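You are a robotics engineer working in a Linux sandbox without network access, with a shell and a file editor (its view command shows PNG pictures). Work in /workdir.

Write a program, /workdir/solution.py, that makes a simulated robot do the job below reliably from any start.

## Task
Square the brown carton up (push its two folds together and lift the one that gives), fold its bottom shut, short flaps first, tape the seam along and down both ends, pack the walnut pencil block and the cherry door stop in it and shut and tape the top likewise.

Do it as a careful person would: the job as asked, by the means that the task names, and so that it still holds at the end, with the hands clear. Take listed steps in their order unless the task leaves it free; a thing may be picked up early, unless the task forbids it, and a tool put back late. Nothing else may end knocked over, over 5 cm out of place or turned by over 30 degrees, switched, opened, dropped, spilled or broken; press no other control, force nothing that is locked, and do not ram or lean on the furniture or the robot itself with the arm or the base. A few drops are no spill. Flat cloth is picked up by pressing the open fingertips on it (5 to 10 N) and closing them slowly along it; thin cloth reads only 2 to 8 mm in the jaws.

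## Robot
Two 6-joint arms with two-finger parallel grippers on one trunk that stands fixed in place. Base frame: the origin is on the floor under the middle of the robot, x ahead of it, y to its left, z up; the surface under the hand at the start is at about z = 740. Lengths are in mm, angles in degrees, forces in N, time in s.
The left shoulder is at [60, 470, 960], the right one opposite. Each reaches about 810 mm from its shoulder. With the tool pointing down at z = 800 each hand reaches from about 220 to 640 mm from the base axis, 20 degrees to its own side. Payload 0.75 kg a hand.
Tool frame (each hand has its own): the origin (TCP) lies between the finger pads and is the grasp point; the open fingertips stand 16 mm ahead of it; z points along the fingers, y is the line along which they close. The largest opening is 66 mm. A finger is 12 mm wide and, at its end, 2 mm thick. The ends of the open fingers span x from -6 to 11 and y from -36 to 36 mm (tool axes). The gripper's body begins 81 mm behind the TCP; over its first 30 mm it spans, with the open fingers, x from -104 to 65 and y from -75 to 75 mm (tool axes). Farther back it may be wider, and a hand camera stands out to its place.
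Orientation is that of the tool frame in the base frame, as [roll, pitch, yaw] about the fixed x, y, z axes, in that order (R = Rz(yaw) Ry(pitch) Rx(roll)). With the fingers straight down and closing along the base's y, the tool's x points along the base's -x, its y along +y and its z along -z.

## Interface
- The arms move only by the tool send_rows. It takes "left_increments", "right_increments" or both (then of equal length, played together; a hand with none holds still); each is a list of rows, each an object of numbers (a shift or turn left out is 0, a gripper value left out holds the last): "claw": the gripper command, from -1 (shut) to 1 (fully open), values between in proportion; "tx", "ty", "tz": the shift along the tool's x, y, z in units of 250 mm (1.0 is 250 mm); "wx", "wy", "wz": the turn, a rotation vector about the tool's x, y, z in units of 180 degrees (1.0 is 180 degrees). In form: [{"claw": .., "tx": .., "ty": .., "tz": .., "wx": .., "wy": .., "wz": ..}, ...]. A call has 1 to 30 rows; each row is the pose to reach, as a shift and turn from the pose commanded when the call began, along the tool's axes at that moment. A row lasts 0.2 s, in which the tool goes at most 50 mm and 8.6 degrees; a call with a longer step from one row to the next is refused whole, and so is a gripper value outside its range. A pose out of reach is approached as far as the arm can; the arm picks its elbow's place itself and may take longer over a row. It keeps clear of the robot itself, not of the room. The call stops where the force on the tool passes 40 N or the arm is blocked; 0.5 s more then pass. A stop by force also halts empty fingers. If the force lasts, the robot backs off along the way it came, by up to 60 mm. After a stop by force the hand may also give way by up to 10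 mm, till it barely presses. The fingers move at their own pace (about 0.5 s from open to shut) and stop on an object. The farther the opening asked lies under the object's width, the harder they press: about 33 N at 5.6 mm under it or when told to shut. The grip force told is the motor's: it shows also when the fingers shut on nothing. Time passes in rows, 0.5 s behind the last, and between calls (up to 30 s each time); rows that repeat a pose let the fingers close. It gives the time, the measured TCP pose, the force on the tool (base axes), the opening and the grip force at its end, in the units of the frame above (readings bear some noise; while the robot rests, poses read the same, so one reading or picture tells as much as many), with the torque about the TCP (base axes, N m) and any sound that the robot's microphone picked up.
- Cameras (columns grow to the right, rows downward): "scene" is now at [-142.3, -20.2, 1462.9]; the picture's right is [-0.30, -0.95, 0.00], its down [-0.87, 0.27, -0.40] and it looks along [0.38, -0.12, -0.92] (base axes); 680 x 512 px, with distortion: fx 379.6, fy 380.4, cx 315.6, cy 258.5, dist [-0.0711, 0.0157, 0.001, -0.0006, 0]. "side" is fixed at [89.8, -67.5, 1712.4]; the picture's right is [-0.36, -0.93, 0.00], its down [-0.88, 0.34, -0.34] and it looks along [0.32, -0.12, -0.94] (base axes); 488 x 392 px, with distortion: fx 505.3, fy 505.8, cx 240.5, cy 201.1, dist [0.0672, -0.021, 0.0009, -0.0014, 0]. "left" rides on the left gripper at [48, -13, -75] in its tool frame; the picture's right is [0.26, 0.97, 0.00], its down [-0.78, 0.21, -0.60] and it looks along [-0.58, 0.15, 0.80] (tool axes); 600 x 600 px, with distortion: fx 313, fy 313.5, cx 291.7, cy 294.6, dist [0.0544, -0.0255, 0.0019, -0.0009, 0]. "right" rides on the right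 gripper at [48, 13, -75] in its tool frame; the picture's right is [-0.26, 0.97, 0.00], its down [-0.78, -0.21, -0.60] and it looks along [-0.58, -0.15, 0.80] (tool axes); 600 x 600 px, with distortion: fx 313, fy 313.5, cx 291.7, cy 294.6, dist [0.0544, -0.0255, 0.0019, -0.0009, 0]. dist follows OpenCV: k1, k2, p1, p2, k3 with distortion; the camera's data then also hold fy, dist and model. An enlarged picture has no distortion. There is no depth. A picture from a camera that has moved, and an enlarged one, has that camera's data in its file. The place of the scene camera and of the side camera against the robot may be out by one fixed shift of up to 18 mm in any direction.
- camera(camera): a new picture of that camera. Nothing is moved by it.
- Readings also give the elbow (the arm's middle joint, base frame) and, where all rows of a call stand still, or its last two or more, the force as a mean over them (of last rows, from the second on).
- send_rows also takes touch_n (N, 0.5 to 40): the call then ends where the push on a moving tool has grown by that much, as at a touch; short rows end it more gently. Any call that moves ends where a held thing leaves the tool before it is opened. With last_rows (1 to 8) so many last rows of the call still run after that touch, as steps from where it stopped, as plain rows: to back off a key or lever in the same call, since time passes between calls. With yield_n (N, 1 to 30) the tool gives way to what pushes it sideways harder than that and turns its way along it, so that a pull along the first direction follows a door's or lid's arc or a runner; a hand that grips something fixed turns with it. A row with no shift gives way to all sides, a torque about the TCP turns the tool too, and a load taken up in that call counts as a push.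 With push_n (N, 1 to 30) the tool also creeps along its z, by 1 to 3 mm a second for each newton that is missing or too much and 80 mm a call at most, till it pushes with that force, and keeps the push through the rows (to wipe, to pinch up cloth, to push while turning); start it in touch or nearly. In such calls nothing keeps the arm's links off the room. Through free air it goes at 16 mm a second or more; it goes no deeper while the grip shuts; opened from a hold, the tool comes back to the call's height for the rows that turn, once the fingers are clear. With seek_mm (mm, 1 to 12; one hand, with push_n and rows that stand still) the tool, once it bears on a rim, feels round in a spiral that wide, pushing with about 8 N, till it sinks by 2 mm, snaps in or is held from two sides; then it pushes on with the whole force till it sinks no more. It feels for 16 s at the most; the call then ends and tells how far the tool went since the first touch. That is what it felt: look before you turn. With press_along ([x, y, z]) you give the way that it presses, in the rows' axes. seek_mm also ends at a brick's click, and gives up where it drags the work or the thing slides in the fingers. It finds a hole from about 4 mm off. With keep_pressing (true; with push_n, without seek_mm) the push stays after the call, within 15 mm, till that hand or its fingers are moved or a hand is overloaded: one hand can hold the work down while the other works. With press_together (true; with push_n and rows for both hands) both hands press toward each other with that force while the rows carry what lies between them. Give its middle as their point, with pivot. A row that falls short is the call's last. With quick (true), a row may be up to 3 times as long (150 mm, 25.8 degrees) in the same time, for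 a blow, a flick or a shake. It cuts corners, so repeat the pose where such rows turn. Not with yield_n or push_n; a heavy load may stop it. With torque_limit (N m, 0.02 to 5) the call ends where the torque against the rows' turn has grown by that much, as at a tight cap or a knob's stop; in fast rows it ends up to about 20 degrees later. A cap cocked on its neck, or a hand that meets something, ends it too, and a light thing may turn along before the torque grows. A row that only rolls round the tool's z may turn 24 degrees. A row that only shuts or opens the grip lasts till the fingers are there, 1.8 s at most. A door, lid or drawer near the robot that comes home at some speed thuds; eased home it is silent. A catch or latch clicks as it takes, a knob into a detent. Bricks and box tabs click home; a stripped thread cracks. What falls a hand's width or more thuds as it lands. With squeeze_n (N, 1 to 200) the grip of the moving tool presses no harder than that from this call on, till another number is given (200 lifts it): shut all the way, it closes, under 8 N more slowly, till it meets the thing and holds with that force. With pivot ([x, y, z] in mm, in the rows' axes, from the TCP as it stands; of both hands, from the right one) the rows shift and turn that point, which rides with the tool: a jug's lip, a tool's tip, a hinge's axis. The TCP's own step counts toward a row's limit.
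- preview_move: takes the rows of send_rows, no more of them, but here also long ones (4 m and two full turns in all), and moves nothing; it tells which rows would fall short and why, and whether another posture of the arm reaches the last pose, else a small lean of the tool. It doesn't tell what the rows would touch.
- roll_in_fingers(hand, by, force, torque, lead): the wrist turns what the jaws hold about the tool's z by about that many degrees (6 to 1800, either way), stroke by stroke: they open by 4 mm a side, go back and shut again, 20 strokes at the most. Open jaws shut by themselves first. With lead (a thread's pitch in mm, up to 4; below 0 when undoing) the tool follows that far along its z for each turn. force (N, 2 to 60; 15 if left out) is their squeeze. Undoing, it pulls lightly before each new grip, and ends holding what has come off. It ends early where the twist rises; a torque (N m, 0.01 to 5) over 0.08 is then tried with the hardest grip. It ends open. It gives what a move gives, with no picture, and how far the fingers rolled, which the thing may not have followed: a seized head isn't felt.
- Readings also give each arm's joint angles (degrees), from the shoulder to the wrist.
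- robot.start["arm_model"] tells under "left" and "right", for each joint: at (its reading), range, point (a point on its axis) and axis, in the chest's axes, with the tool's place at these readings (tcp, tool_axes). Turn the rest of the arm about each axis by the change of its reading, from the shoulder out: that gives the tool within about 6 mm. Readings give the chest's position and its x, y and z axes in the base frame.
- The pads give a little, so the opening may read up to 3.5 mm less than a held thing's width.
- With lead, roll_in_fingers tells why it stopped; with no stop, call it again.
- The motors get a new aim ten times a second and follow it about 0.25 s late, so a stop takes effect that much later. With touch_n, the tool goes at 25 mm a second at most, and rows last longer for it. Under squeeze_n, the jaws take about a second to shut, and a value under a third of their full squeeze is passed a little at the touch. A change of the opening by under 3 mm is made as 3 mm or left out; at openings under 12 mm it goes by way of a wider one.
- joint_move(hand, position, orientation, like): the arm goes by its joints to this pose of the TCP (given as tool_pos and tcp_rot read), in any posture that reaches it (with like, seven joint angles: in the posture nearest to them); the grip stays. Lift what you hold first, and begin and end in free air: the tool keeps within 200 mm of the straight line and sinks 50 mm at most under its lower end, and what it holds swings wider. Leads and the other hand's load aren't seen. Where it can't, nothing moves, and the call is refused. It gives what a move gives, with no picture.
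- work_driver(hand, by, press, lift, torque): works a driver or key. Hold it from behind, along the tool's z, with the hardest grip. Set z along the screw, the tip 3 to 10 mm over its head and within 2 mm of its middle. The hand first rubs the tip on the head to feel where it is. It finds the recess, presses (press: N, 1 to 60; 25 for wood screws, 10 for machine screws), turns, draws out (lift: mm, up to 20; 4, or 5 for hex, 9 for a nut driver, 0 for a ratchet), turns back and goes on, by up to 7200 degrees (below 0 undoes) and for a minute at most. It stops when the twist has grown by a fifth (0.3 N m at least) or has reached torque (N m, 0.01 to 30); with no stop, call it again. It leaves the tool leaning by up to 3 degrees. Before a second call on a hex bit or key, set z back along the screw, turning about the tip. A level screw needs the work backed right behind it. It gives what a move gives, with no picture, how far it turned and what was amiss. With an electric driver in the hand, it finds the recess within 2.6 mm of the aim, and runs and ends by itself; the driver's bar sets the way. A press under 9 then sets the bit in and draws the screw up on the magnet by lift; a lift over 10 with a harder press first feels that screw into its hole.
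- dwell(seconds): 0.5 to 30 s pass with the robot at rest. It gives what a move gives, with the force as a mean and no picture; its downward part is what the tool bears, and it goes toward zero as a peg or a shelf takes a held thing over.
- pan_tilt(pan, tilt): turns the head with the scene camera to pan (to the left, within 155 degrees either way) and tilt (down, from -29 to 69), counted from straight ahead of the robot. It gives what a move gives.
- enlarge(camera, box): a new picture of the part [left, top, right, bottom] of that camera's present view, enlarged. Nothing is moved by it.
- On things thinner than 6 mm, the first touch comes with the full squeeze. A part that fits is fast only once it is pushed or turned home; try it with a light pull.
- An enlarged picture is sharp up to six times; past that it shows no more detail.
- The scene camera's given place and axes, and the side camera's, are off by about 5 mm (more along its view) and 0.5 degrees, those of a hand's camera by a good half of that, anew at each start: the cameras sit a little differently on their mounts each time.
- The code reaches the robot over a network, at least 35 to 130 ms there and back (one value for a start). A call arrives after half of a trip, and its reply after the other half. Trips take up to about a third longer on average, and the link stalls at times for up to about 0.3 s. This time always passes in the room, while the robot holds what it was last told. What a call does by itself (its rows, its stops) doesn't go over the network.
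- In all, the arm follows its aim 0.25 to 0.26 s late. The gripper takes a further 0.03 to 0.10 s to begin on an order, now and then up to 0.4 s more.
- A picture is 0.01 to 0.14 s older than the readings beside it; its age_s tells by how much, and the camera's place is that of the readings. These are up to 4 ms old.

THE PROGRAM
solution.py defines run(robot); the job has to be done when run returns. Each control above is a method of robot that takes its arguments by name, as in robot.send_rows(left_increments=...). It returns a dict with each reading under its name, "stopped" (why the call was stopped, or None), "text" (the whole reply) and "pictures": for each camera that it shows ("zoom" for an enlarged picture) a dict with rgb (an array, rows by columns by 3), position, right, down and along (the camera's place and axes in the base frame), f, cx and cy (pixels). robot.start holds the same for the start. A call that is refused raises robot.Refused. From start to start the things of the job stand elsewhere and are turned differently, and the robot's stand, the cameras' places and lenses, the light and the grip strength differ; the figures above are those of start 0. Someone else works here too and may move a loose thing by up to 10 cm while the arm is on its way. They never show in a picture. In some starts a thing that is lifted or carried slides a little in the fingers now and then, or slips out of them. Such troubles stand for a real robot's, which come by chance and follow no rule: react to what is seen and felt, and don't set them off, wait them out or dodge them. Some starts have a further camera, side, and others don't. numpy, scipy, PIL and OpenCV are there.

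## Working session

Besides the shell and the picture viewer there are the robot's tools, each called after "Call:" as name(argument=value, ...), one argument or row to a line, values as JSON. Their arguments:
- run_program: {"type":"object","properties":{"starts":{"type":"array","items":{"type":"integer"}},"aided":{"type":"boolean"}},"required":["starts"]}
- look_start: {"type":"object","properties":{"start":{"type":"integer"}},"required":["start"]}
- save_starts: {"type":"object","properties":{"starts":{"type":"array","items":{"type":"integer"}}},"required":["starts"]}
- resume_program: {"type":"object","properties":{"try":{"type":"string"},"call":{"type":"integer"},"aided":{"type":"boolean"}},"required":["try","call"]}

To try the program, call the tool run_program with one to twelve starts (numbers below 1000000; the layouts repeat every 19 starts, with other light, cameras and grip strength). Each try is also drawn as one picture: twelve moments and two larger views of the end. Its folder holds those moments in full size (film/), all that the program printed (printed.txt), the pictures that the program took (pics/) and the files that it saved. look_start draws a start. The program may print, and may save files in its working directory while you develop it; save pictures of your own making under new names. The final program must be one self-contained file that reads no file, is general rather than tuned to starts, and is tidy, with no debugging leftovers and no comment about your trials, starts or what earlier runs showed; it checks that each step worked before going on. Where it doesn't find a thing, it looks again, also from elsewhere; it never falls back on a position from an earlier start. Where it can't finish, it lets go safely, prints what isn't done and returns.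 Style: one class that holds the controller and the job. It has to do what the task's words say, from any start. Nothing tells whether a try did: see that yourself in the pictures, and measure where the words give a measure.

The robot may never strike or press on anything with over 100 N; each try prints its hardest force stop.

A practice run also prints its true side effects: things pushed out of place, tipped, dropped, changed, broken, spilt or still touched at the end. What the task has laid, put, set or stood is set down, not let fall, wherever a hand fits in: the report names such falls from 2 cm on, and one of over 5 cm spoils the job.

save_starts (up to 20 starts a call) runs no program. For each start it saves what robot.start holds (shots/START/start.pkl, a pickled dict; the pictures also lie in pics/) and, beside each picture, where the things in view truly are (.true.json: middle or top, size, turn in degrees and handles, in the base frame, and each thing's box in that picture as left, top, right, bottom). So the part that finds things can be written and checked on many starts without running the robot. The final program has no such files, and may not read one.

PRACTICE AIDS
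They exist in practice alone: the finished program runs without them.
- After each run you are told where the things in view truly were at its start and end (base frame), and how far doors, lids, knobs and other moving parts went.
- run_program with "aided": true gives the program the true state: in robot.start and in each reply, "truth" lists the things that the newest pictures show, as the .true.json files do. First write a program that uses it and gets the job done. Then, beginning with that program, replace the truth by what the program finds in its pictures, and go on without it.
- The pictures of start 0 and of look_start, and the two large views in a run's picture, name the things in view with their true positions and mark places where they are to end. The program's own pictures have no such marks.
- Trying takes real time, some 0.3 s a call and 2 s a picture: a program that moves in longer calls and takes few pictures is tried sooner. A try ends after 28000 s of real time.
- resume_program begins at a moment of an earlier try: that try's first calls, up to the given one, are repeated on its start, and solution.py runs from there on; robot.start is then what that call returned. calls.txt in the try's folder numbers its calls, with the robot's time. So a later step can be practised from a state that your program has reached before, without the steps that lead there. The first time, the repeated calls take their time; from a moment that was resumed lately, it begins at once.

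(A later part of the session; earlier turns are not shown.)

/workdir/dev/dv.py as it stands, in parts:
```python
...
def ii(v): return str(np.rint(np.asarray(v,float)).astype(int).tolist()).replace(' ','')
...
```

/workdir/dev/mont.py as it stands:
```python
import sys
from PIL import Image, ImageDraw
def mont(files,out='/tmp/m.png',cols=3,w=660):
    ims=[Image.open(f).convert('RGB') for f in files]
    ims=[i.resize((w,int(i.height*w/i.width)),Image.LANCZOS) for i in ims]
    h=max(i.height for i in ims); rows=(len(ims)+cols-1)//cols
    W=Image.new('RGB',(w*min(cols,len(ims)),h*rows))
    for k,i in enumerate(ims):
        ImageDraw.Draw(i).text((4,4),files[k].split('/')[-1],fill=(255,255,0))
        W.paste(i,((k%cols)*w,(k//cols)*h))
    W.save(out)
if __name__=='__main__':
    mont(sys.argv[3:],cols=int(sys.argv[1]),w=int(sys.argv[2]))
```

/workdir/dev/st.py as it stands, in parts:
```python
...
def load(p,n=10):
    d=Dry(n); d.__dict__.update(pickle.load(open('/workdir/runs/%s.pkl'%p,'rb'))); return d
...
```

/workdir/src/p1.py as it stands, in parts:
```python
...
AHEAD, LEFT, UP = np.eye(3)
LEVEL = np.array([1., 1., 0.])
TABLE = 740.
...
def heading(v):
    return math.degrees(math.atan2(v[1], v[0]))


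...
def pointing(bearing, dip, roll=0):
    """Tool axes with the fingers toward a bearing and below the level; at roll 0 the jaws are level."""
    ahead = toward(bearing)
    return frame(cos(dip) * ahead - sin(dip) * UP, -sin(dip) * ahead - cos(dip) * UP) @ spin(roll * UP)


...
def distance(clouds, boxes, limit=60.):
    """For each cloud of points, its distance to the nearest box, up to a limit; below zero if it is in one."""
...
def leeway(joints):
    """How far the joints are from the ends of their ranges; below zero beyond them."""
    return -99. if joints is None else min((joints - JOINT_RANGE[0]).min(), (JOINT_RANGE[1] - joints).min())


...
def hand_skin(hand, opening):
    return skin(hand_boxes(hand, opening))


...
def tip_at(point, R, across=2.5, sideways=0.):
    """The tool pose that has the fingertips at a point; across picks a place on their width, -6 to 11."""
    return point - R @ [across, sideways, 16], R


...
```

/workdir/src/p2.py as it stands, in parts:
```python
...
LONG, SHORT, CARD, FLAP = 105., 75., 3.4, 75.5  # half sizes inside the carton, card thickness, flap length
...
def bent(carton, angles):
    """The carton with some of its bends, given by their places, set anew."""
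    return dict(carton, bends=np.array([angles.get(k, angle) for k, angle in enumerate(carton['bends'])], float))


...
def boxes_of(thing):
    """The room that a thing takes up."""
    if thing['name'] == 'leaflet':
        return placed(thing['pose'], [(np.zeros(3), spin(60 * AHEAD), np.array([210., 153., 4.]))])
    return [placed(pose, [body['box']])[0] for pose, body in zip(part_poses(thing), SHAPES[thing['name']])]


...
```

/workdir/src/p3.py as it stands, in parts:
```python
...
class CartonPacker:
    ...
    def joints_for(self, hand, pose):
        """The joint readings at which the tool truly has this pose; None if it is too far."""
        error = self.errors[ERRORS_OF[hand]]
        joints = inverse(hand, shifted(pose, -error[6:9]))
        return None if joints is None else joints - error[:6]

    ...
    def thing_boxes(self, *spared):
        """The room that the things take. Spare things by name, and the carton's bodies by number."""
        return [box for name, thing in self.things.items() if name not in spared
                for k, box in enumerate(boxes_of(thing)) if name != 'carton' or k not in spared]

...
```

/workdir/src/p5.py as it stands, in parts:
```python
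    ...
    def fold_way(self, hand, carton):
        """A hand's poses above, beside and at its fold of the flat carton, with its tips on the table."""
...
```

```bash
cd /workdir; cat dev/dv.py; cat dev/b.sh; cat dev/lg.sh
```

```text
import pickle, base64, traceback, time
from PIL import Image
np.set_printoptions(precision=1,suppress=True,linewidth=220)
TRUE={'carton':'brown carton','pencil block':'walnut pencil block','door stop':'cherry door stop','tape gun':'red tape gun','leaflet':'carton leaflet'}
FL=['brown carton left wall']+['brown carton %s %s flap'%(w,e) for e in('bottom','top') for w in('front','back','left','right')]
def ii(v): return str(np.rint(np.asarray(v,float)).astype(int).tolist()).replace(' ','')
class Pk(pickle.Pickler):
    def reducer_override(s,o):
        return (str,('fn',)) if o is shaded_wood else NotImplemented
def dump(o,f): Pk(f).dump(o); f.close()
class Dev(CartonPacker):
    def __init__(s,robot):
        s.n=0; s.truth={}; s.at=(0,0); s.rgb=None; s.k=0
        super().__init__(robot)
        if STATES:
            s.__dict__.update(min((pickle.loads(base64.b64decode(t)) for t in STATES),key=lambda d:abs(d['reading']['clock']-robot.start['clock']))); s.at=AT or s.at
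    def call(s,control,**a):
        s.n+=1; old=s.sounds; r=super().call(control,**a)
        if s.sounds!=old and old[-30:]!=s.sounds[-30:]: print('   ',s.n,s.sounds[len(old):][:80])
        for o in r.get('truth') or []: s.truth[o['name']]=dict(o,n=s.n)
        if control in('camera','enlarge'): s.rgb=r['pictures']['zoom' if control=='enlarge' else a['camera']]['rgb']
        for l in r.get('text','').splitlines():
            if 'out of reach' in l: print('SHORT',s.n,getattr(s,'step_name',''),l[:5],l[l.find('can:')+4:][:110])
        if r.get('stopped'): print('STOP',s.n,r['stopped'])
        return r
    def view(s,*a,**k):
        v=super().view(*a,**k); v['rgb']=s.rgb; return v
    def overlay(s,v,th,name):
        im=v['rgb'].copy(); p=probe(v,lambda x,_:(th,s.camera_pose(v)),np.zeros(1),np.ones((1,1)))
        if p:
            for uv,t,h in zip(p['pixels'],p['along'],polish([p],np.zeros(1),1.5)[2]):
                a,b=[tuple(((uv+k*t)*16).astype(int).tolist()) for k in(-2,2)]; cv2.line(im,a,b,(0,255,255) if h>.3 else (255,0,255),1,cv2.LINE_AA,4)
        cv2.putText(im,name,(5,20),0,.6,(255,255,0),2); Image.fromarray(im).save('v%s.jpg'%name,quality=88)
    def fitted(s,views,thing,spread):
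        r=super().fitted(views,thing,spread); s.last=(views,)+r; return r
    def err(s,th):
        T=s.truth; name=th['name']; t=T.get(TRUE[name])
        if name=='carton':
            P=part_poses(th); e=[P[k][0]-T['brown carton %s wall'%w]['centre'] for k,w in((1,'back'),(2,'left'),(3,'right')) if T.get('brown carton %s wall'%w,{}).get('n',-9)>=s.n-2]
            return 'at %s yaw %d bends %s true %s err %s'%(ii(middle_of(th)),heading(th['pose'][1][:,0]),ii(th['bends']),s.angles(),' '.join(map(ii,e[-2:])))
        return 'at %s yaw %d'%(ii(th['pose'][0]),heading(th['pose'][1][:,0]))+(' err %s %d tilt %d/%d'%(ii(th['pose'][0]-t['centre']),wrap(heading(th['pose'][1][:,0])-t['yaw'],180),math.degrees(math.acos(np.clip(th['pose'][1][2,2],-1,1))),t['tilt']) if t and t['n']>=s.n-2 else '')
    def brief(s):
        if not WATCH: return s.angles()
        return ' '.join('%s y%d t%d'%(ii(t['centre']),t['yaw'],t.get('tilt',0)) for w in WATCH for t in [s.truth.get(TRUE.get(w,w))] if t and t['n']>=s.n)
    def angles(s): return '['+','.join(str(round(s.truth[k]['now'])) if k in s.truth and s.truth[k]['n']>=s.n-2 else '?' for k in FL)+']'
    def see(s,name,*a,**k):
        guess=s.things[name]; ok=super().see(name,*a,**k); views,th,m=s.last
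        if KEEP and (k.get('flaps',0)>5 or not ok): dump(dict(views=[dict(v,log=None) for v in views],guess=guess,k=k,errors=s.errors,true=s.angles()),open('k%04d.pkl'%s.n,'wb'))
        print('  %d see %s %.2f%s'%(s.n,name,m,'' if ok else ' FAIL'),s.err(th))
        for v in views: s.overlay(v,th,'%04d%s'%(s.n,v['camera'][0]))
        return ok
    def search(s,guesses,reach,turns,view,**k):
        ok=super().search(guesses,reach,turns,view,**k); name=guesses[0]['name']
        print('  %d search %s %s'%(s.n,name,'%.2f '%s.fitted([view],s.things[name],s.slack(s.things[name],.1,.1,.1,.1))[1]+s.err(s.things[name]) if ok else 'FAIL'))
        if view['camera']!='scene' or not ok:
            dump(dict(views=[dict(view,log=None)],guesses=guesses,errors=s.errors,things=s.things),open('q%04d.pkl'%s.n,'wb')); s.overlay(view,s.things[name] if ok else guesses[0],'%04d%s'%(s.n,view['camera'][0]))
        return ok
    def see_gun(s,*a):
        F=s.fitted; best=[]
        def fitted(*b): r=F(*b); best.append((b[0],)+r); return r
        s.fitted=fitted
        try: super().see_gun(*a)
        finally:
            del s.fitted; s.last=max(best,key=lambda b:b[2])
            th=s.last[1]; print('  %d held %.2f'%(s.n,s.last[2]),s.err(th),'in tool',ii(s.held['right'][1][0]),ii(turn_of(s.held['right'][1][1])),'pivot %d'%s.gun_pivot(),'across %d'%compose(invert(s.held['right'][1]),(PADS,np.eye(3)))[0][2],'dip %d'%math.degrees(math.asin(-th['pose'][1][2,0])),'roller',ii(compose(th['pose'],(ROLLER,np.eye(3)))[0]))
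            for v in s.last[0]: s.overlay(v,th,'%04d%s'%(s.n,v['camera'][0]))
    def shows_tape(s,view,line,across):
        ok=super().shows_tape(view,line,across); px=project(view['lens'],s.camera_pose(view),line+np.outer((-9,9,-50,50),across)[:,None]); y=sample(view['log'],px)[...,2]
        print('  %d tape %s %s %s'%(s.n,view['camera'],ok,ii(100*(np.percentile(y,[10,90],axis=1).T-np.median(y[2:])).ravel()))); im=view['rgb'].copy()
        for q in px.reshape(-1,2): cv2.circle(im,tuple(np.rint(q).astype(int).tolist()),1,(0,0,255),-1)
        Image.fromarray(im).save('t%04d%s.jpg'%(s.n,view['camera'][0]),quality=88); return ok
    def calibrate(s,c):
        super().calibrate(c); print('  cal',s.errors[:15],s.errors[15:30],s.errors[30:]); print('  ',s.err(s.things['carton']))
    def follow(s,tracks,push=None,opening=None):
        super().follow(tracks,push,opening)
        if s.step_name in TRACE and sys._getframe(1).f_code.co_name not in('settle',)+(() if 'travel' in PEEK else ('travel',)):
            f=sys._getframe(1)
            while f.f_code.co_name in('move','nudge','bear','grip','relax','press','grasp'): f=f.f_back
            if f.f_code.co_name in QUIET: return
            if GUN and s.holds('right')=='tape gun':
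                h=s.held['right']
                try: s.see_gun('right','scene')
                except RuntimeError: pass
                s.held['right']=h
            if PEEK and f.f_code.co_name in PEEK:
                s.call('enlarge',camera='scene',box=BOX); Image.fromarray(s.rgb).save('p%04d.jpg'%s.n,quality=88)
            print('    %d %s:%d'%(s.n,f.f_code.co_name,f.f_lineno-f.f_code.co_firstlineno),*['%s%s o%s F%s w%.1f'%(h[0].upper(),ii(s.tip(h,s.pose(h))),ii(s.overshoot(h)),ii(s.reading[h+'_ft_force']),s.width(h)) for h in tracks],s.brief() if PEEK and f.f_code.co_name in PEEK else '')
    def move(s,step=12,push=None,opening=None,**ways):
        if sys._getframe(1).f_code.co_name in SPLIT and all(isinstance(w,list) for w in ways.values()):
            for k in range(max(map(len,ways.values()))):
                super().move(step,push,opening,**{h:w[k] for h,w in ways.items()})
        else: super().move(step,push,opening,**ways)
    def save(s,tag):
        d={k:v for k,v in s.__dict__.items() if k not in('robot','rgb','last')}; d['reading']={k:v for k,v in s.reading.items() if k not in('pictures','truth')}
        if s.overview: d['overview']=dict(s.overview,rgb=None,log=np.zeros(s.overview['log'].shape[:2]+(0,)))
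        dump(d,open('s_%s.pkl'%tag,'wb'))
    def go(s):
        fails=done=0
        for i,(words,*steps) in enumerate(s.plan()):
            for attempt in range(ATTEMPTS):
                try:
                    for j,step in enumerate(steps):
                        if (i,j)<s.at: continue
                        s.at=(i,j); s.step_name=getattr(step,'func',step).__name__; s.save('%d_%d%s'%(i,j,'abcdefgh'[attempt].strip('a'))); print('== %d_%d %s call %d t %.0f cpu %.0f'%(i,j,s.step_name,s.n,s.reading['clock'],time.process_time()))
                        done+=1
                        if (i,j)>=UNTIL or done>STEPS: return
                        step()
                    break
                except (RuntimeError,s.robot.Refused) as e:
                    s.call('camera',camera='scene'); Image.fromarray(s.rgb).save('fail%04d.jpg'%s.n); fails+=1
                    s.log.append('!! %d %d_%d %s %s %s'%(s.n,i,j,str(e)[:90],' '.join('%s:%d'%(t.name,t.lineno) for t in traceback.extract_tb(e.__traceback__)[1:4]),s.angles())); print(s.log[-1])
                    s.at=(i,0); s.save('fail%d'%s.n)
                    if fails>FAILS: return
                    s.step_name='back_off'; s.back_off()
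            else: return
        s.at=(99,0); s.save('end')
    def inspect(s,*hands):
        for h in hands:
            f=mouth(s.things['carton']); m=middle_of(s.things['carton']); out=f[h]['out']; R=pointing(heading(-out),30)
            s.travel(h,tip_at(m+(LONG+70)*out+75*UP,R),FULL_OPENING,False); s.call('camera',camera=h); Image.fromarray(s.rgb).save('wall%04d.jpg'%s.n,quality=90); s.park(h)
    def report(s):
        print('\n'*3+'.'*1300); print(*s.log,sep='\n'); print('== end at',s.at,'call',s.n,'t %.0f'%s.reading['clock'])
import sys
def run(robot):
    d=Dev(robot); d.log=[]
    try: d.go(); d.inspect(*INSPECT)
    except Exception: d.log.append(traceback.format_exc()[-700:])
    d.report()
#!/bin/bash
# b.sh 'python settings' [run/state ...]
cd /workdir; cat src/p[1-9].py dev/dv.py > solution.py
echo "STATES=[]; AT=None; FAILS=9; SPLIT=(); WATCH=(); BOX=[150,110,460,343]; KEEP=1; TRACE=(); PEEK=(); QUIET=(); GUN=0; INSPECT=(); UNTIL=(99,0); STEPS=999; $1" >> solution.py
shift
for s in "$@"; do echo "STATES.append('$(base64 -w0 runs/$s.pkl)')" >> solution.py; python3 -c "import pickle;print('$s call',pickle.load(open('runs/$s.pkl','rb'))['n'])"; done
python3 -c "import ast;ast.parse(open('/workdir/solution.py').read())"
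#!/bin/bash
# lg.sh RUN from to : compact log between call numbers
python3 - "$@" <<'P'
import sys,re
r,a,b=sys.argv[1],int(sys.argv[2]),int(sys.argv[3]); n=0
for l in open('/workdir/runs/%s/printed.txt'%r):
    if l.startswith('....'): break
    m=re.match(r'\s*(?:!! |STOP )?(\d+) ',l) or re.search(r'call (\d+)',l)
    if m: n=int(m[1])
    if a<=n<=b and l.strip(): print(re.sub(r' +',' ',l.rstrip()).replace('see carton','C').replace('bends ','').replace(' at ',' ')[:170])
P
```

```bash
cd /workdir; dev/lg.sh 101_start148 150 260 | cut -c1-220 | head -70; ls runs/101_start148 | head -80
```

```text
 160 C 0.48 FAIL [396,-186,762] yaw -90 [14,0,0,-1,1,0,0,1,0] true [2,0,0,0,0,0,0,0,?] err [-12,-2,6] [-12,-3,-7]
 172 C 0.83 [406,-188,761] yaw -90 [13,0,0,-1,1,0,1,1,0] true [13,0,0,0,0,0,0,0,?] err [-2,-3,-1] [-3,-3,0]
== 4_1 square call 179 t 401 cpu 29
 180 C 0.84 [403,-187,761] yaw -89 [13,0,0,-1,0,0,1,1,0] true [13,0,0,0,0,0,0,0,?] err [-4,-3,0] [-3,-3,0]
 185 C 0.83 [403,-187,761] yaw -89 [13,0,0,-1,0,0,1,1,0] true [13,0,0,0,0,0,0,0,?] err [-3,-3,0] [-3,-2,0]
STOP 192 stopped in row 7 (right hand): the held thing left the tool; the commanded pose is now the measured one
STOP 196 stopped in row 4 (right hand): the held thing left the tool; the commanded pose is now the measured one
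 204 C 0.18 FAIL [413,-95,818] yaw -90 [100,0,0,0,0,0,1,1,0] true [31,0,0,0,1,1,0,0,?] err [0,-53,7] [3,-59,51]
 205 search carton 0.57 [437,-41,765] yaw -92 [13,0,0,-1,0,0,1,1,0] true [31,0,0,0,1,1,0,0,?] err [26,0,-44] [25,-3,-4]
 206 C 0.39 FAIL [426,-42,762] yaw -92 [14,0,0,-1,0,0,1,1,0] true [31,0,0,0,1,1,0,0,?] err [15,-1,-47] [14,-4,-6]
 210 C 0.40 FAIL [426,-42,762] yaw -92 [14,0,0,-1,0,0,1,1,0] true [31,0,0,0,1,1,0,0,?] err [15,-1,-47] [14,-5,-6]
 211 search carton 0.57 [412,-45,782] yaw -97 [31,0,0,-1,0,0,1,1,0] true [31,0,?,0,?,1,?,0,?] err [12,-4,-27]
 212 C 0.39 FAIL [411,-43,783] yaw -97 [31,0,0,-1,0,0,1,1,0] true [31,0,?,0,?,1,?,0,?] err [11,-2,-27]
 215 C 0.39 FAIL [411,-43,783] yaw -97 [31,0,0,-1,0,0,1,1,0] true [?,?,?,0,?,?,?,?,?] err
 216 search carton 0.57 [411,-43,783] yaw -98 [31,0,-1,-1,0,0,1,1,0] true [?,?,?,0,?,?,?,?,?] err
 217 C 0.40 FAIL [411,-43,782] yaw -97 [31,0,-1,-1,0,0,1,1,0] true [?,?,?,0,?,?,?,?,?] err
!! 220 4_1 the carton is not to be seen square:1301 find:1049 [?,?,?,?,?,?,?,?,?]
== 4_0 pop_open call 224 t 523 cpu 56
 225 C 0.39 FAIL [411,-44,782] yaw -97 [30,0,-1,-1,0,0,1,1,0] true [31,0,?,0,?,1,?,0,?] err [11,-3,-28]
 226 search carton 0.58 [412,-43,783] yaw -98 [31,0,-1,-1,0,0,0,1,0] true [31,0,?,0,?,1,?,0,?] err [11,-2,-26]
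 227 C 0.40 FAIL [411,-42,783] yaw -98 [31,0,-1,-1,-1,0,0,1,0] true [31,0,?,0,?,1,?,0,?] err [11,-1,-27]
 230 C 0.40 FAIL [411,-43,782] yaw -97 [30,0,-1,-1,-1,0,1,1,0] true [31,0,?,0,?,1,?,0,?] err [11,-2,-27]
 231 search carton 0.58 [412,-44,782] yaw -97 [30,0,-1,-1,-1,0,0,1,0] true [31,0,?,0,?,1,?,0,?] err [12,-3,-27]
 232 C 0.39 FAIL [412,-44,781] yaw -97 [29,0,-1,-1,-1,0,0,1,0] true [31,0,?,0,?,1,?,0,?] err [11,-3,-29]
 235 C 0.40 FAIL [412,-43,781] yaw -97 [30,0,-1,-1,-1,0,0,1,0] true [?,?,?,0,?,?,?,?,?] err
 236 search carton 0.57 [411,-42,783] yaw -98 [31,0,-1,-1,-1,0,0,1,0] true [?,?,?,0,?,?,?,?,?] err
 237 C 0.40 FAIL [412,-43,781] yaw -97 [29,0,-1,-1,-1,0,0,1,0] true [?,?,?,0,?,?,?,?,?] err
!! 240 4_0 the carton is not to be seen pop_open:1209 find:1049 [?,?,?,?,?,?,?,?,?]
== 4_0 pop_open call 244 t 579 cpu 82
 245 C 0.41 FAIL [411,-42,782] yaw -97 [30,0,-1,-1,-1,0,0,1,0] true [31,0,?,0,?,1,?,0,?] err [11,-1,-28]
 246 search carton 0.58 [412,-43,783] yaw -97 [30,0,-2,-1,-1,0,0,1,0] true [31,0,?,0,?,1,?,0,?] err [11,-2,-26]
 247 C 0.39 FAIL [413,-45,780] yaw -97 [29,0,-2,-1,-1,0,0,1,0] true [31,0,?,0,?,1,?,0,?] err [12,-4,-29]
 250 C 0.39 FAIL [412,-42,781] yaw -97 [30,0,-2,-1,-1,0,0,1,0] true [31,0,?,0,?,1,?,0,?] err [11,-1,-28]
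 251 search carton 0.58 [412,-44,782] yaw -98 [30,0,-2,-1,-1,0,0,1,0] true [31,0,?,0,?,1,?,0,?] err [12,-3,-27]
 252 C 0.40 FAIL [412,-43,780] yaw -97 [29,0,-2,-1,-1,0,0,1,0] true [31,0,?,0,?,1,?,0,?] err [11,-2,-29]
 255 C 0.41 FAIL [412,-43,780] yaw -97 [29,0,-2,-1,-1,0,0,1,0] true [?,?,?,0,?,?,?,?,?] err
 256 search carton 0.58 [411,-41,783] yaw -98 [31,0,-2,-1,-1,0,0,1,0] true [?,?,?,0,?,?,?,?,?] err
 257 C 0.41 FAIL [411,-42,782] yaw -97 [30,0,-2,-1,-1,0,0,1,0] true [?,?,?,0,?,?,?,?,?] err
!! 260 4_0 the carton is not to be seen pop_open:1209 find:1049 [?,?,?,?,?,?,?,?,?]
calls.txt
fail0220.jpg
fail0240.jpg
fail0260.jpg
fail0280.jpg
fail0300.jpg
fail0320.jpg
film
film.png
k0070.pkl
k0160.pkl
k0204.pkl
k0206.pkl
k0210.pkl
k0212.pkl
k0215.pkl
k0217.pkl
k0225.pkl
k0227.pkl
k0230.pkl
k0232.pkl
k0235.pkl
k0237.pkl
k0245.pkl
k0247.pkl
k0250.pkl
k0252.pkl
k0255.pkl
k0257.pkl
k0265.pkl
k0267.pkl
k0270.pkl
k0272.pkl
k0275.pkl
k0277.pkl
k0285.pkl
k0287.pkl
k0290.pkl
k0292.pkl
k0295.pkl
k0297.pkl
k0305.pkl
k0307.pkl
k0310.pkl
k0312.pkl
k0315.pkl
k0317.pkl
pics
printed.txt
s_0_0.pkl
s_1_0.pkl
s_2_0.pkl
s_3_0.pkl
s_4_0.pkl
s_4_0b.pkl
s_4_0c.pkl
s_4_0d.pkl
s_4_0e.pkl
s_4_0f.pkl
s_4_1.pkl
s_fail220.pkl
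s_fail240.pkl
s_fail260.pkl
s_fail280.pkl
s_fail300.pkl
s_fail320.pkl
solution.py
v0008s.jpg
v0010s.jpg
v0012s.jpg
v0014s.jpg
v0016s.jpg
v0018s.jpg
v0031s.jpg
v0045s.jpg
v0046s.jpg
v0047s.jpg
v0048s.jpg
v0049s.jpg
v0050s.jpg
```

```bash
cd /workdir; dev/b.sh "TRACE=('square',); PEEK=('lean_over',); STEPS=1; FAILS=0" 101_start148/s_4_1; sed -n 185,200p runs/101_start148/calls.txt | cut -c1-200
```

```text
101_start148/s_4_1 call 179
185 413.2 s enlarge
186 415.0 s send_rows
187 415.8 s send_rows
188 418.0 s send_rows
189 420.1 s send_rows
190 424.1 s send_rows
191 426.6 s send_rows
192 429.2 s send_rows
193 430.0 s send_rows
194 431.7 s send_rows
195 432.7 s send_rows
196 434.7 s send_rows
197 436.9 s send_rows
198 443.4 s send_rows
199 445.6 s send_rows
200 448.4 s send_rows
```

Call:
resume_program(
  try="101_start148",
  call=179,
  aided=true,
)

```text
start 148: the program ran to its end; ended at 512 s after 54 calls; force stops 0; side effects: none; picture: runs/102_start148/film.png
truly, at the start (base frame, mm): brown carton middle [445.0, -130.0, 742.0], turned -90.0 degrees; walnut pencil block middle [553.0, 168.0, 759.0], turned -99.0 degrees; brown carton inside top [400.0, -130.0, 818.0], turned -90.0 degrees; cherry door stop middle [381.0, 168.0, 757.0], turned 78.0 degrees; brown carton left bottom flap middle [360.0, -100.0, 748.0], turned to 0.0 degrees (shut 90.0, open 0.0); brown carton front bottom flap middle [356.0, -130.0, 742.0], turned to 0.0 degrees (shut 90.0, open 0.0); brown carton back bottom flap middle [356.0, -280.0, 751.0], turned to 0.0 degrees (shut 90.0, open 0.0); brown carton left wall middle [445.0, -100.0, 748.0], turned to 2.0 degrees (shut 90.0, open 0.0); brown carton back wall middle [445.0, -280.0, 751.0],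 turned to 178.0 degrees (shut 90.0, open 0.0); brown carton left top flap middle [530.0, -100.0, 748.0], turned to 0.0 degrees (shut 90.0, open 0.0); brown carton front top flap middle [534.0, -130.0, 742.0], turned to 0.0 degrees (shut 90.0, open 0.0); brown carton back top flap middle [534.0, -280.0, 751.0], turned to 0.0 degrees (shut 90.0, open 0.0); red tape gun middle [465.0, -480.0, 769.0], turned 0.0 degrees
truly, at the end (base frame, mm): brown carton middle [331.0, 487.0, 742.0], turned -91.0 degrees; walnut pencil block middle [553.0, 168.0, 759.0], turned -99.0 degrees; brown carton inside top [286.0, 488.0, 818.0], turned -91.0 degrees; cherry door stop middle [383.0, 166.0, 757.0], turned 77.0 degrees; brown carton left wall middle [332.0, 528.0, 782.0], turned to 29.1 degrees (shut 90.0, open 0.0); brown carton left bottom flap middle [247.0, 529.0, 782.0], turned to 0.4 degrees (shut 90.0, open 0.0); brown carton left top flap middle [417.0, 526.0, 782.0], turned to -0.4 degrees (shut 90.0, open 0.0); brown carton back wall middle [329.0, 357.0, 819.0], turned to 150.9 degrees (shut 90.0, open 0.0); brown carton back bottom flap middle [240.0, 358.0, 818.0], turned to 0.2 degrees (shut 90.0, open 0.0); brown carton back top flap middle [417.0, 355.0, 819.0], turned to -0.7 degrees (shut 90.0, open 0.0); brown carton front bottom flap middle [242.0, 489.0, 742.0], turned to 0.9 degrees (shut 90.0, open 0.0); brown carton front top flap middle [420.0, 486.0, 743.0], turned to 1.2 degrees (shut 90.0, open 0.0); brown carton right wall middle [328.0, 316.0, 779.0], turned to 29.1 degrees (shut 90.0, open 0.0); brown carton right bottom flap middle [243.0, 318.0, 779.0], turned to 0.9 degrees (shut 90.0, open 0.0); brown carton right top flap middle [413.0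, 315.0, 779.0], turned to 0.8 degrees (shut 90.0, open 0.0)
truly, parts that move: brown carton left bottom flap turns from 90 (shut) to 0 (open) degrees: 0 at the start, 0 to 0.4 on the way, 0.4 at the end; brown carton front bottom flap turns from 90 (shut) to 0 (open) degrees: 0 at the start, 0 to 0.9 on the way, 0.9 at the end; brown carton back bottom flap turns from 90 (shut) to 0 (open) degrees: 0 at the start, 0 to 0.2 on the way, 0.2 at the end; brown carton left wall turns from 90 (shut) to 0 (open) degrees: 2 at the start, 2 to 85.6 on the way, 29.1 at the end; brown carton back wall turns from 90 (shut) to 0 (open) degrees: 178 at the start, 94.4 to 178 on the way, 150.9 at the end; brown carton left top flap turns from 90 (shut) to 0 (open) degrees: 0 at the start, -0.4 to 0 on the way, -0.4 at the end; brown carton front top flap turns from 90 (shut) to 0 (open) degrees: 0 at the start, -0.1 to 1.2 on the way, 1.2 at the end; brown carton back top flap turns from 90 (shut) to 0 (open) degrees: 0 at the start, -0.7 to 0.1 on the way, -0.7 at the end
r:44 R[402,-278,948] o[2,-4,-1] F[0,0,-2] w23.5 [38,0,0,0,1,0,0,0,?]
  217 see carton 0.01 FAIL at [404,-110,819] yaw -88 bends [92,0,0,-1,0,0,1,1,0] true [38,0,0,0,1,0,0,0,?] err [83,-246,44] [83,-267,-152]
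  218 search carton FAIL
  219 see carton 0.01 FAIL at [405,-110,819] yaw -89 bends [93,0,0,-1,0,0,1,1,0] true [38,0,0,0,1,0,0,0,?] err [85,-245,43] [86,-266,-152]
  223 see carton 0.01 FAIL at [404,-110,819] yaw -89 bends [92,0,0,-1,0,0,1,1,0] true [38,0,0,0,1,0,0,0,?] err [84,-247,44] [84,-267,-152]
  224 search carton FAIL
  225 see carton 0.01 FAIL at [406,-110,819] yaw -89 bends [93,0,0,-1,0,0,1,1,0] true [38,0,0,0,1,0,0,0,?] err [86,-246,43] [87,-267,-152]
    227 heard: thud
  228 see carton 0.01 FAIL at [405,-109,819] yaw -89 bends [93,0,0,-1,0,0,1,1,0] true [29,1,0,0,1,1,-1,0,?] err [76,-463,76] [72,-531,37]
  229 search carton FAIL
  230 see carton 0.01 FAIL at [406,-110,819] yaw -89 bends [93,0,0,-1,0,0,1,1,0] true [29,1,0,0,1,1,-1,0,1] err [73,-531,37] [79,-532,40]
!! 233 4_1 the carton is not to be seen square:1301 find:1049 [29,1,0,0,1,1,-1,0,1]



....................................................................................................................................................................................................................................................................................................................................................................................................................................................................................................................................................................................................................................................................................................................................................................................................................................................................................................................................................................................................................................................................................................................................................................................................................................................................................................................................................
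!! 233 4_1 the carton is not to be seen square:1301 find:1049 [29,1,0,0,1,1,-1,0,1]
== end at (4, 0) call 233 t 512
```

```bash
cd /workdir; dev/lg.sh 102_start148 179 218; python3 dev/mont.py 4 400 $(ls runs/102_start148/p0*.jpg | head -16 | tail -12)
```

```text
== 4_1 square call 179 t 401 cpu 1
 180 C 0.84 [403,-187,761] yaw -89 [13,0,0,-1,0,0,1,1,0] true [13,0,0,0,0,0,0,0,?] err [-4,-3,0] [-3,-3,0]
 185 C 0.83 [403,-187,761] yaw -89 [13,0,0,-1,0,0,1,1,0] true [13,0,0,0,0,0,0,0,?] err [-3,-3,0] [-3,-3,0]
 187 lean_over:27 R[400,-386,780] o[1,1,1] F[-2,0,1] w24.1 [13,0,0,0,0,0,0,0,?]
 191 lean_over:29 R[401,-349,773] o[1,-2,0] F[0,-1,1] w24.1 [13,0,0,0,0,0,0,0,?]
 193 lean_over:32 L[407,-9,743] o[7,-5,9] F[-3,12,7] w0.0 R[400,-337,802] o[0,2,4] F[0,-7,0] w23.1 [24,0,0,0,0,0,0,0,?]
 195 lean_over:32 L[407,-7,742] o[7,-3,8] F[0,7,7] w0.0 R[403,-298,864] o[4,-7,3] F[1,-9,0] w23.1 [49,0,0,0,0,0,0,0,?]
 197 lean_over:32 L[406,-8,742] o[6,-4,8] F[-1,6,5] w0.0 R[402,-259,883] o[3,-3,2] F[-2,-3,-1] w25.8 [70,0,0,0,0,0,0,0,0]
STOP 198 stopped in row 6 (right hand): the held thing left the tool; the commanded pose is now the measured one
 200 lean_over:32 L[406,-7,741] o[7,-3,6] F[2,4,7] w0.0 R[405,-227,889] o[6,-9,0] F[-4,-8,3] w24.1 [86,0,0,0,0,0,0,0,0]
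 202 lean_over:33 R[406,-228,888] o[6,-10,0] F[-1,-6,20] w25.5 [86,0,0,0,0,0,0,0,0]
 204 lean_over:37 L[407,-7,741] o[7,-3,7] F[4,0,7] w0.0 [86,0,0,0,0,0,0,0,0]
 206 lean_over:37 L[419,80,851] o[0,1,1] F[5,-2,-2] w0.0 [60,0,0,0,0,0,0,0,0]
 209 lean_over:40 R[397,-186,871] o[-2,-10,-11] F[-3,-1,0] w23.5 [38,0,0,0,1,0,0,0,?]
 211 lean_over:41 R[403,-131,843] o[3,-7,-3] F[-2,-2,1] w23.5 [38,0,0,0,1,0,0,0,?]
 214 lean_over:43 R[402,-238,909] o[2,-4,0] F[4,1,0] w23.5 [38,0,0,0,1,0,0,0,?]
 216 lean_over:44 R[402,-278,948] o[2,-4,-1] F[0,0,-2] w23.5 [38,0,0,0,1,0,0,0,?]
 217 C 0.01 FAIL [404,-110,819] yaw -88 [92,0,0,-1,0,0,1,1,0] true [38,0,0,0,1,0,0,0,?] err [83,-246,44] [83,-267,-152]
 218 search carton FAIL
```

View /tmp/m.png

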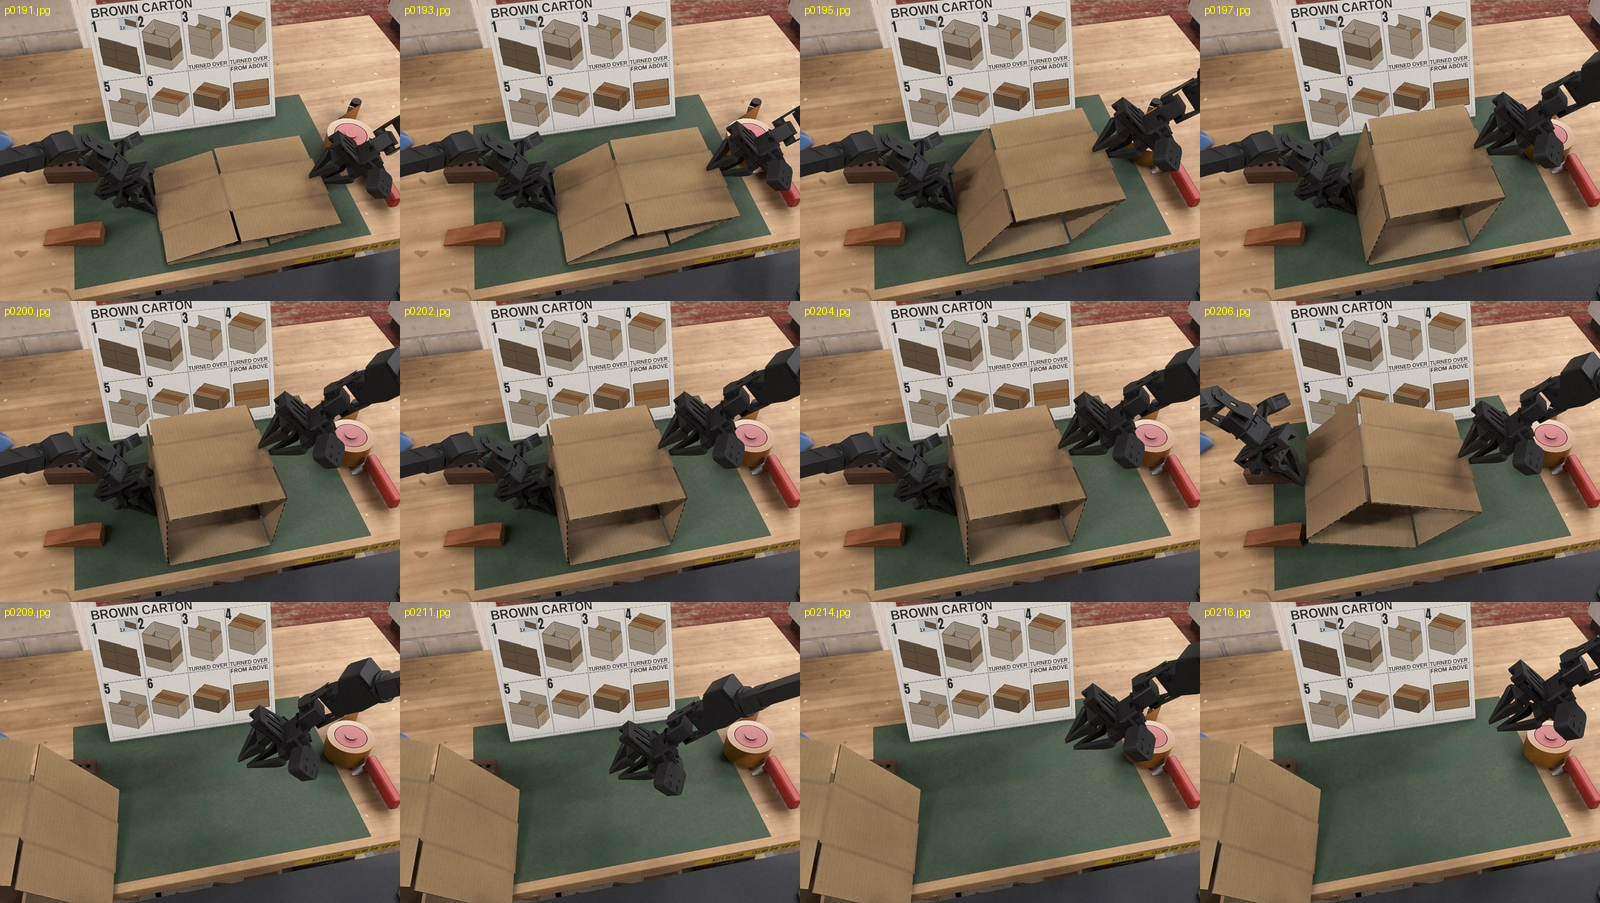

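```bash
cd /workdir; cat dev/st.py; grep -n "def hand_boxes" -A22 src/p2.py src/p1.py | cut -c1-170; grep -n "^LONG\|^SHORT\|^TABLE\|^CARD\|^FLAT\|^LONG, " src/p[12].py; for r in runs/101_start1*; do echo $r $(grep -A60 "== 4_0 " $r/printed.txt | grep "see carton" | sed -n 's/.*true \[\([0-9?]*\),.*/\1/p' | head -16); done
```

```text
exec(open('/workdir/dev/dr.py').read().split("CART=0; LIM=5")[0]); CART=0; LIM=5
def load(p,n=10):
    d=Dry(n); d.__dict__.update(pickle.load(open('/workdir/runs/%s.pkl'%p,'rb'))); return d
def why(d,hand,way,spared=(),opening=None):
    Q=[d.joints_for(hand,p) for p in way]
    if any(q is None for q in Q): return 'far'
    t=d.tracks({hand:way[:1]+way},35)
    if not t: return 'no track leeway %d jump %d'%(min(map(leeway,Q)),np.abs(np.diff(Q,axis=0)).max())
    t=np.array(t[hand]); m=np.minimum(t-JOINT_RANGE[0],JOINT_RANGE[1]-t).min(0)
    return 'lee %s room %d'%(ii(m),d.clearances(hand,t,d.obstacles(hand,spared),opening).min())
src/p1.py:191:def hand_boxes(hand, opening):
src/p1.py-192-    """The gripper in tool axes: fingers, slide, the two cameras and the wrist."""
src/p1.py-193-    side = 1 if hand == 'right' else -1
src/p1.py-194-    fingers = [block((-6 - 20 * f, 11 + 14 * f * f), (s * opening / 2, s * (opening / 2 + 2 + 20 * f)),
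src/p1.py-195-                     (16 - 65 * f, 16 - 65 * f + 22)) for f in (1 / 3, 2 / 3, 1) for s in (1, -1)]
src/p1.py-196-    links = block((-20, 20), (-opening / 2 - 30, opening / 2 + 30), (-76, -49))
src/p1.py-197-    return fingers + [links, block((-20, 20), (-77, 77), (-100, -76)), block((-120, -65), (-25, 25), (-137, -93)),
src/p1.py-198-                      block((40, 65), (side, 25 * side), (-98, -75)), block((-60, 30), (-25, 25), (-150, -100)),
src/p1.py-199-                      block((-35, 30), (-28, 28), (-225, -150))]
src/p1.py-200-
src/p1.py-201-
src/p1.py-202-@functools.lru_cache(None)
src/p1.py-203-def hand_skin(hand, opening):
src/p1.py-204-    return skin(hand_boxes(hand, opening))
src/p1.py-205-
src/p1.py-206-
src/p1.py-207-def limb_boxes(points, axes):
src/p1.py-208-    """The upper arm and the forearm."""
src/p1.py-209-    return [((a + b) / 2, frame(b - a, axes[1]), np.array([30, 30, norm(b - a) / 2 + 15]))
src/p1.py-210-            for a, b in ((points[1], points[2]), (points[2], points[3]))]
src/p1.py-211-
src/p1.py-212-
src/p1.py-213-def tip_at(point, R, across=2.5, sideways=0.):
src/p1.py:24:TABLE = 740.
src/p1.py:150:TABLE_TOP = block((150, 1200), (-1200, 1200), (TABLE - 200, TABLE))
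src/p2.py:68:LONG, SHORT, CARD, FLAP = 105., 75., 3.4, 75.5  # half sizes inside the carton, card thickness, flap length
src/p2.py:70:FLAT = 2.  # the angle at the flat carton's folds
runs/101_start130
runs/101_start131 ? 2 15 22 22 90 90 90 87 87 87 86 86 85 85 87
runs/101_start134 ? 2 13 24 24 90 ? 90 88 88 88 87 87 86 86 87
runs/101_start135 2 2 2 2 2 14 25 25 90 90 90 88 88 88 86 86
runs/101_start140 ? 2 14 23 23 90 90 90 88 88 88 86 86 85 85 87
runs/101_start142 ? 2 14 22 22 89 89 89 87 87 87 86 86 85 85 87
runs/101_start144 ? 2 14 23 23 88 88 88 85 85 85 84 84 84 84 87
runs/101_start145 ? 2 14 22 22 90 ? 90 88 88 88 87 87 85 85 87
runs/101_start146 ? 2 2 14 24 24 89 89 89 87 87 87 86 86 85 85
runs/101_start147 ? 2 14 22 22 89 89 89 88 88 88 86 86 85 85 87
runs/101_start148 ? 2 2 13 13 13 31 31 31 31 ? ? 31 31 31 31
runs/101_start151 ? 2 15 21 21 89 ? 89 88 88 88 86 86 85 85 87
```

```bash
cd /workdir; cat > /tmp/a.py <<'E'
exec(open('/workdir/dev/st.py').read())
for r in ('101_start148','101_start131','101_start144','101_start151','101_start146','101_start135'):
    d=load(r+'/s_4_1'); c=d.things['carton']; along=c['pose'][1][:,0]; floor=c['pose'][0]*LEVEL+TABLE*UP
    w=d.fold_way('left',c); R=w[2][1]
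    print(r,'skew',round(heading(R[:,2])-heading(along)),'ax',ii(100*R[:,0]))
    for dip in (52,46,42,38,34):
      for roll in (-90,90,0):
        p=tip_at(floor-(LONG+3)*along+3*UP,pointing(heading(R[:,2]),dip,roll))
        q=d.joints_for('left',p)
        pts=hand_skin('left',0)@p[1].T+p[0]; far=pts[(pts-p[0])@p[1][:,2]<-20]
        cl=[distance([far],boxes_of(bent(c,{0:s})))[0] for s in (86,90,94,98,102)]
        if roll==(-90 if (pointing(heading(R[:,2]),52,-90)[:,0]@R[:,0]>.9) else 90) or roll==0:
          print('  ',dip,roll,'lee',None if q is None else round(leeway(q)),'carton',ii(cl),'low',round(far[:,2].min()-TABLE),'others',round(distance([pts],d.thing_boxes('carton'))[0]))
E
python3 /tmp/a.py
```

```text
101_start148 skew -10 ax [-98,17,0]
   52 -90 lee 19 carton [1,-1,-1,-1,-1] low 24 others 22
   52 0 lee 19 carton [-2,-2,-2,-2,-1] low 24 others 16
   46 -90 lee 19 carton [12,5,-1,-1,-1] low 16 others 22
   46 0 lee 19 carton [5,0,-1,-2,-1] low 19 others 15
   42 -90 lee 18 carton [15,12,5,-1,-1] low 8 others 22
   42 0 lee 18 carton [12,5,0,-1,-2] low 16 others 15
   38 -90 lee 17 carton [18,15,12,5,-1] low 0 others 22
   38 0 lee 17 carton [15,12,5,0,-1] low 10 others 15
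   34 -90 lee 16 carton [21,18,15,12,5] low -9 others 19
   34 0 lee 16 carton [19,15,12,5,0] low 3 others 15
101_start131 skew 10 ax [-99,-16,0]
   52 -90 lee 20 carton [2,-2,-1,-1,-2] low 24 others 39
   52 0 lee 20 carton [-1,-2,-2,-2,-2] low 24 others 55
   46 -90 lee 20 carton [13,6,-1,-1,-2] low 17 others 33
   46 0 lee 20 carton [5,-1,0,-1,-1] low 19 others 47
   42 -90 lee 22 carton [16,13,6,-1,-1] low 8 others 31
   42 0 lee 22 carton [12,5,-1,0,-1] low 16 others 44
   38 -90 lee 22 carton [19,16,13,6,-1] low 0 others 30
   38 0 lee 22 carton [16,12,5,-1,-1] low 11 others 42
   34 -90 lee 21 carton [22,19,16,13,6] low -8 others 29
   34 0 lee 21 carton [19,16,12,5,-1] low 3 others 41
101_start144 skew 10 ax [-99,-14,0]
   52 -90 lee 20 carton [2,-1,-2,-2,-1] low 24 others 60
   52 0 lee 20 carton [-1,-1,-2,-1,-2] low 24 others 60
   46 -90 lee 20 carton [13,6,-1,-2,-1] low 16 others 60
   46 0 lee 20 carton [5,0,-1,-2,-1] low 19 others 60
   42 -90 lee 22 carton [16,13,6,-1,-2] low 8 others 60
   42 0 lee 22 carton [12,5,0,-1,-2] low 16 others 60
   38 -90 lee 22 carton [19,16,13,6,-1] low 0 others 60
   38 0 lee 22 carton [16,12,5,0,-1] low 11 others 60
   34 -90 lee 21 carton [22,19,16,13,6] low -9 others 60
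   34 0 lee 21 carton [19,16,12,5,0] low 3 others 60
101_start151 skew 10 ax [-100,-8,0]
   52 -90 lee 15 carton [2,-1,-2,-2,-2] low 24 others 21
   52 0 lee 15 carton [-2,-2,-2,-2,-1] low 24 others 17
   46 -90 lee 15 carton [13,6,-1,-2,-1] low 16 others 20
   46 0 lee 16 carton [5,-1,-1,-2,-1] low 19 others 15
   42 -90 lee 15 carton [16,13,6,-1,-2] low 8 others 20
   42 0 lee 16 carton [12,5,0,-1,-2] low 16 others 13
   38 -90 lee 15 carton [19,16,13,6,-1] low 0 others 20
   38 0 lee 15 carton [15,12,5,0,-1] low 10 others 13
   34 -90 lee 14 carton [22,19,16,13,5] low -9 others 19
   34 0 lee 15 carton [19,15,12,5,0] low 3 others 10
101_start146 skew -10 ax [-96,27,0]
   52 -90 lee 19 carton [1,-1,-2,-1,-2] low 24 others 30
   52 0 lee 19 carton [-1,-2,-2,-2,-2] low 24 others 38
   46 -90 lee 18 carton [12,5,-1,-1,-1] low 16 others 24
   46 0 lee 18 carton [5,0,-1,-2,-1] low 19 others 28
   42 -90 lee 17 carton [15,12,5,-1,-1] low 8 others 23
   42 0 lee 17 carton [12,5,0,-1,-2] low 16 others 25
   38 -90 lee 16 carton [18,15,12,5,-1] low 0 others 23
   38 0 lee 16 carton [15,12,5,0,-1] low 10 others 24
   34 -90 lee 14 carton [21,18,15,12,5] low -9 others 23
   34 0 lee 15 carton [19,15,12,5,0] low 3 others 23
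101_start135 skew -10 ax [-98,18,0]
   52 -90 lee 27 carton [1,-1,-1,-1,-2] low 24 others 35
   52 0 lee 27 carton [-2,-1,-2,-1,-2] low 24 others 35
   46 -90 lee 25 carton [12,5,-1,-1,-1] low 16 others 34
   46 0 lee 26 carton [5,-1,-1,-2,-1] low 19 others 29
   42 -90 lee 24 carton [15,12,5,-1,-1] low 8 others 34
   42 0 lee 25 carton [12,5,-1,-1,-2] low 16 others 27
   38 -90 lee 23 carton [18,15,12,5,-1] low 0 others 34
   38 0 lee 23 carton [15,12,5,-1,-1] low 10 others 27
   34 -90 lee 21 carton [21,18,15,12,5] low -9 others 28
   34 0 lee 22 carton [19,15,12,5,-1] low 3 others 26
```

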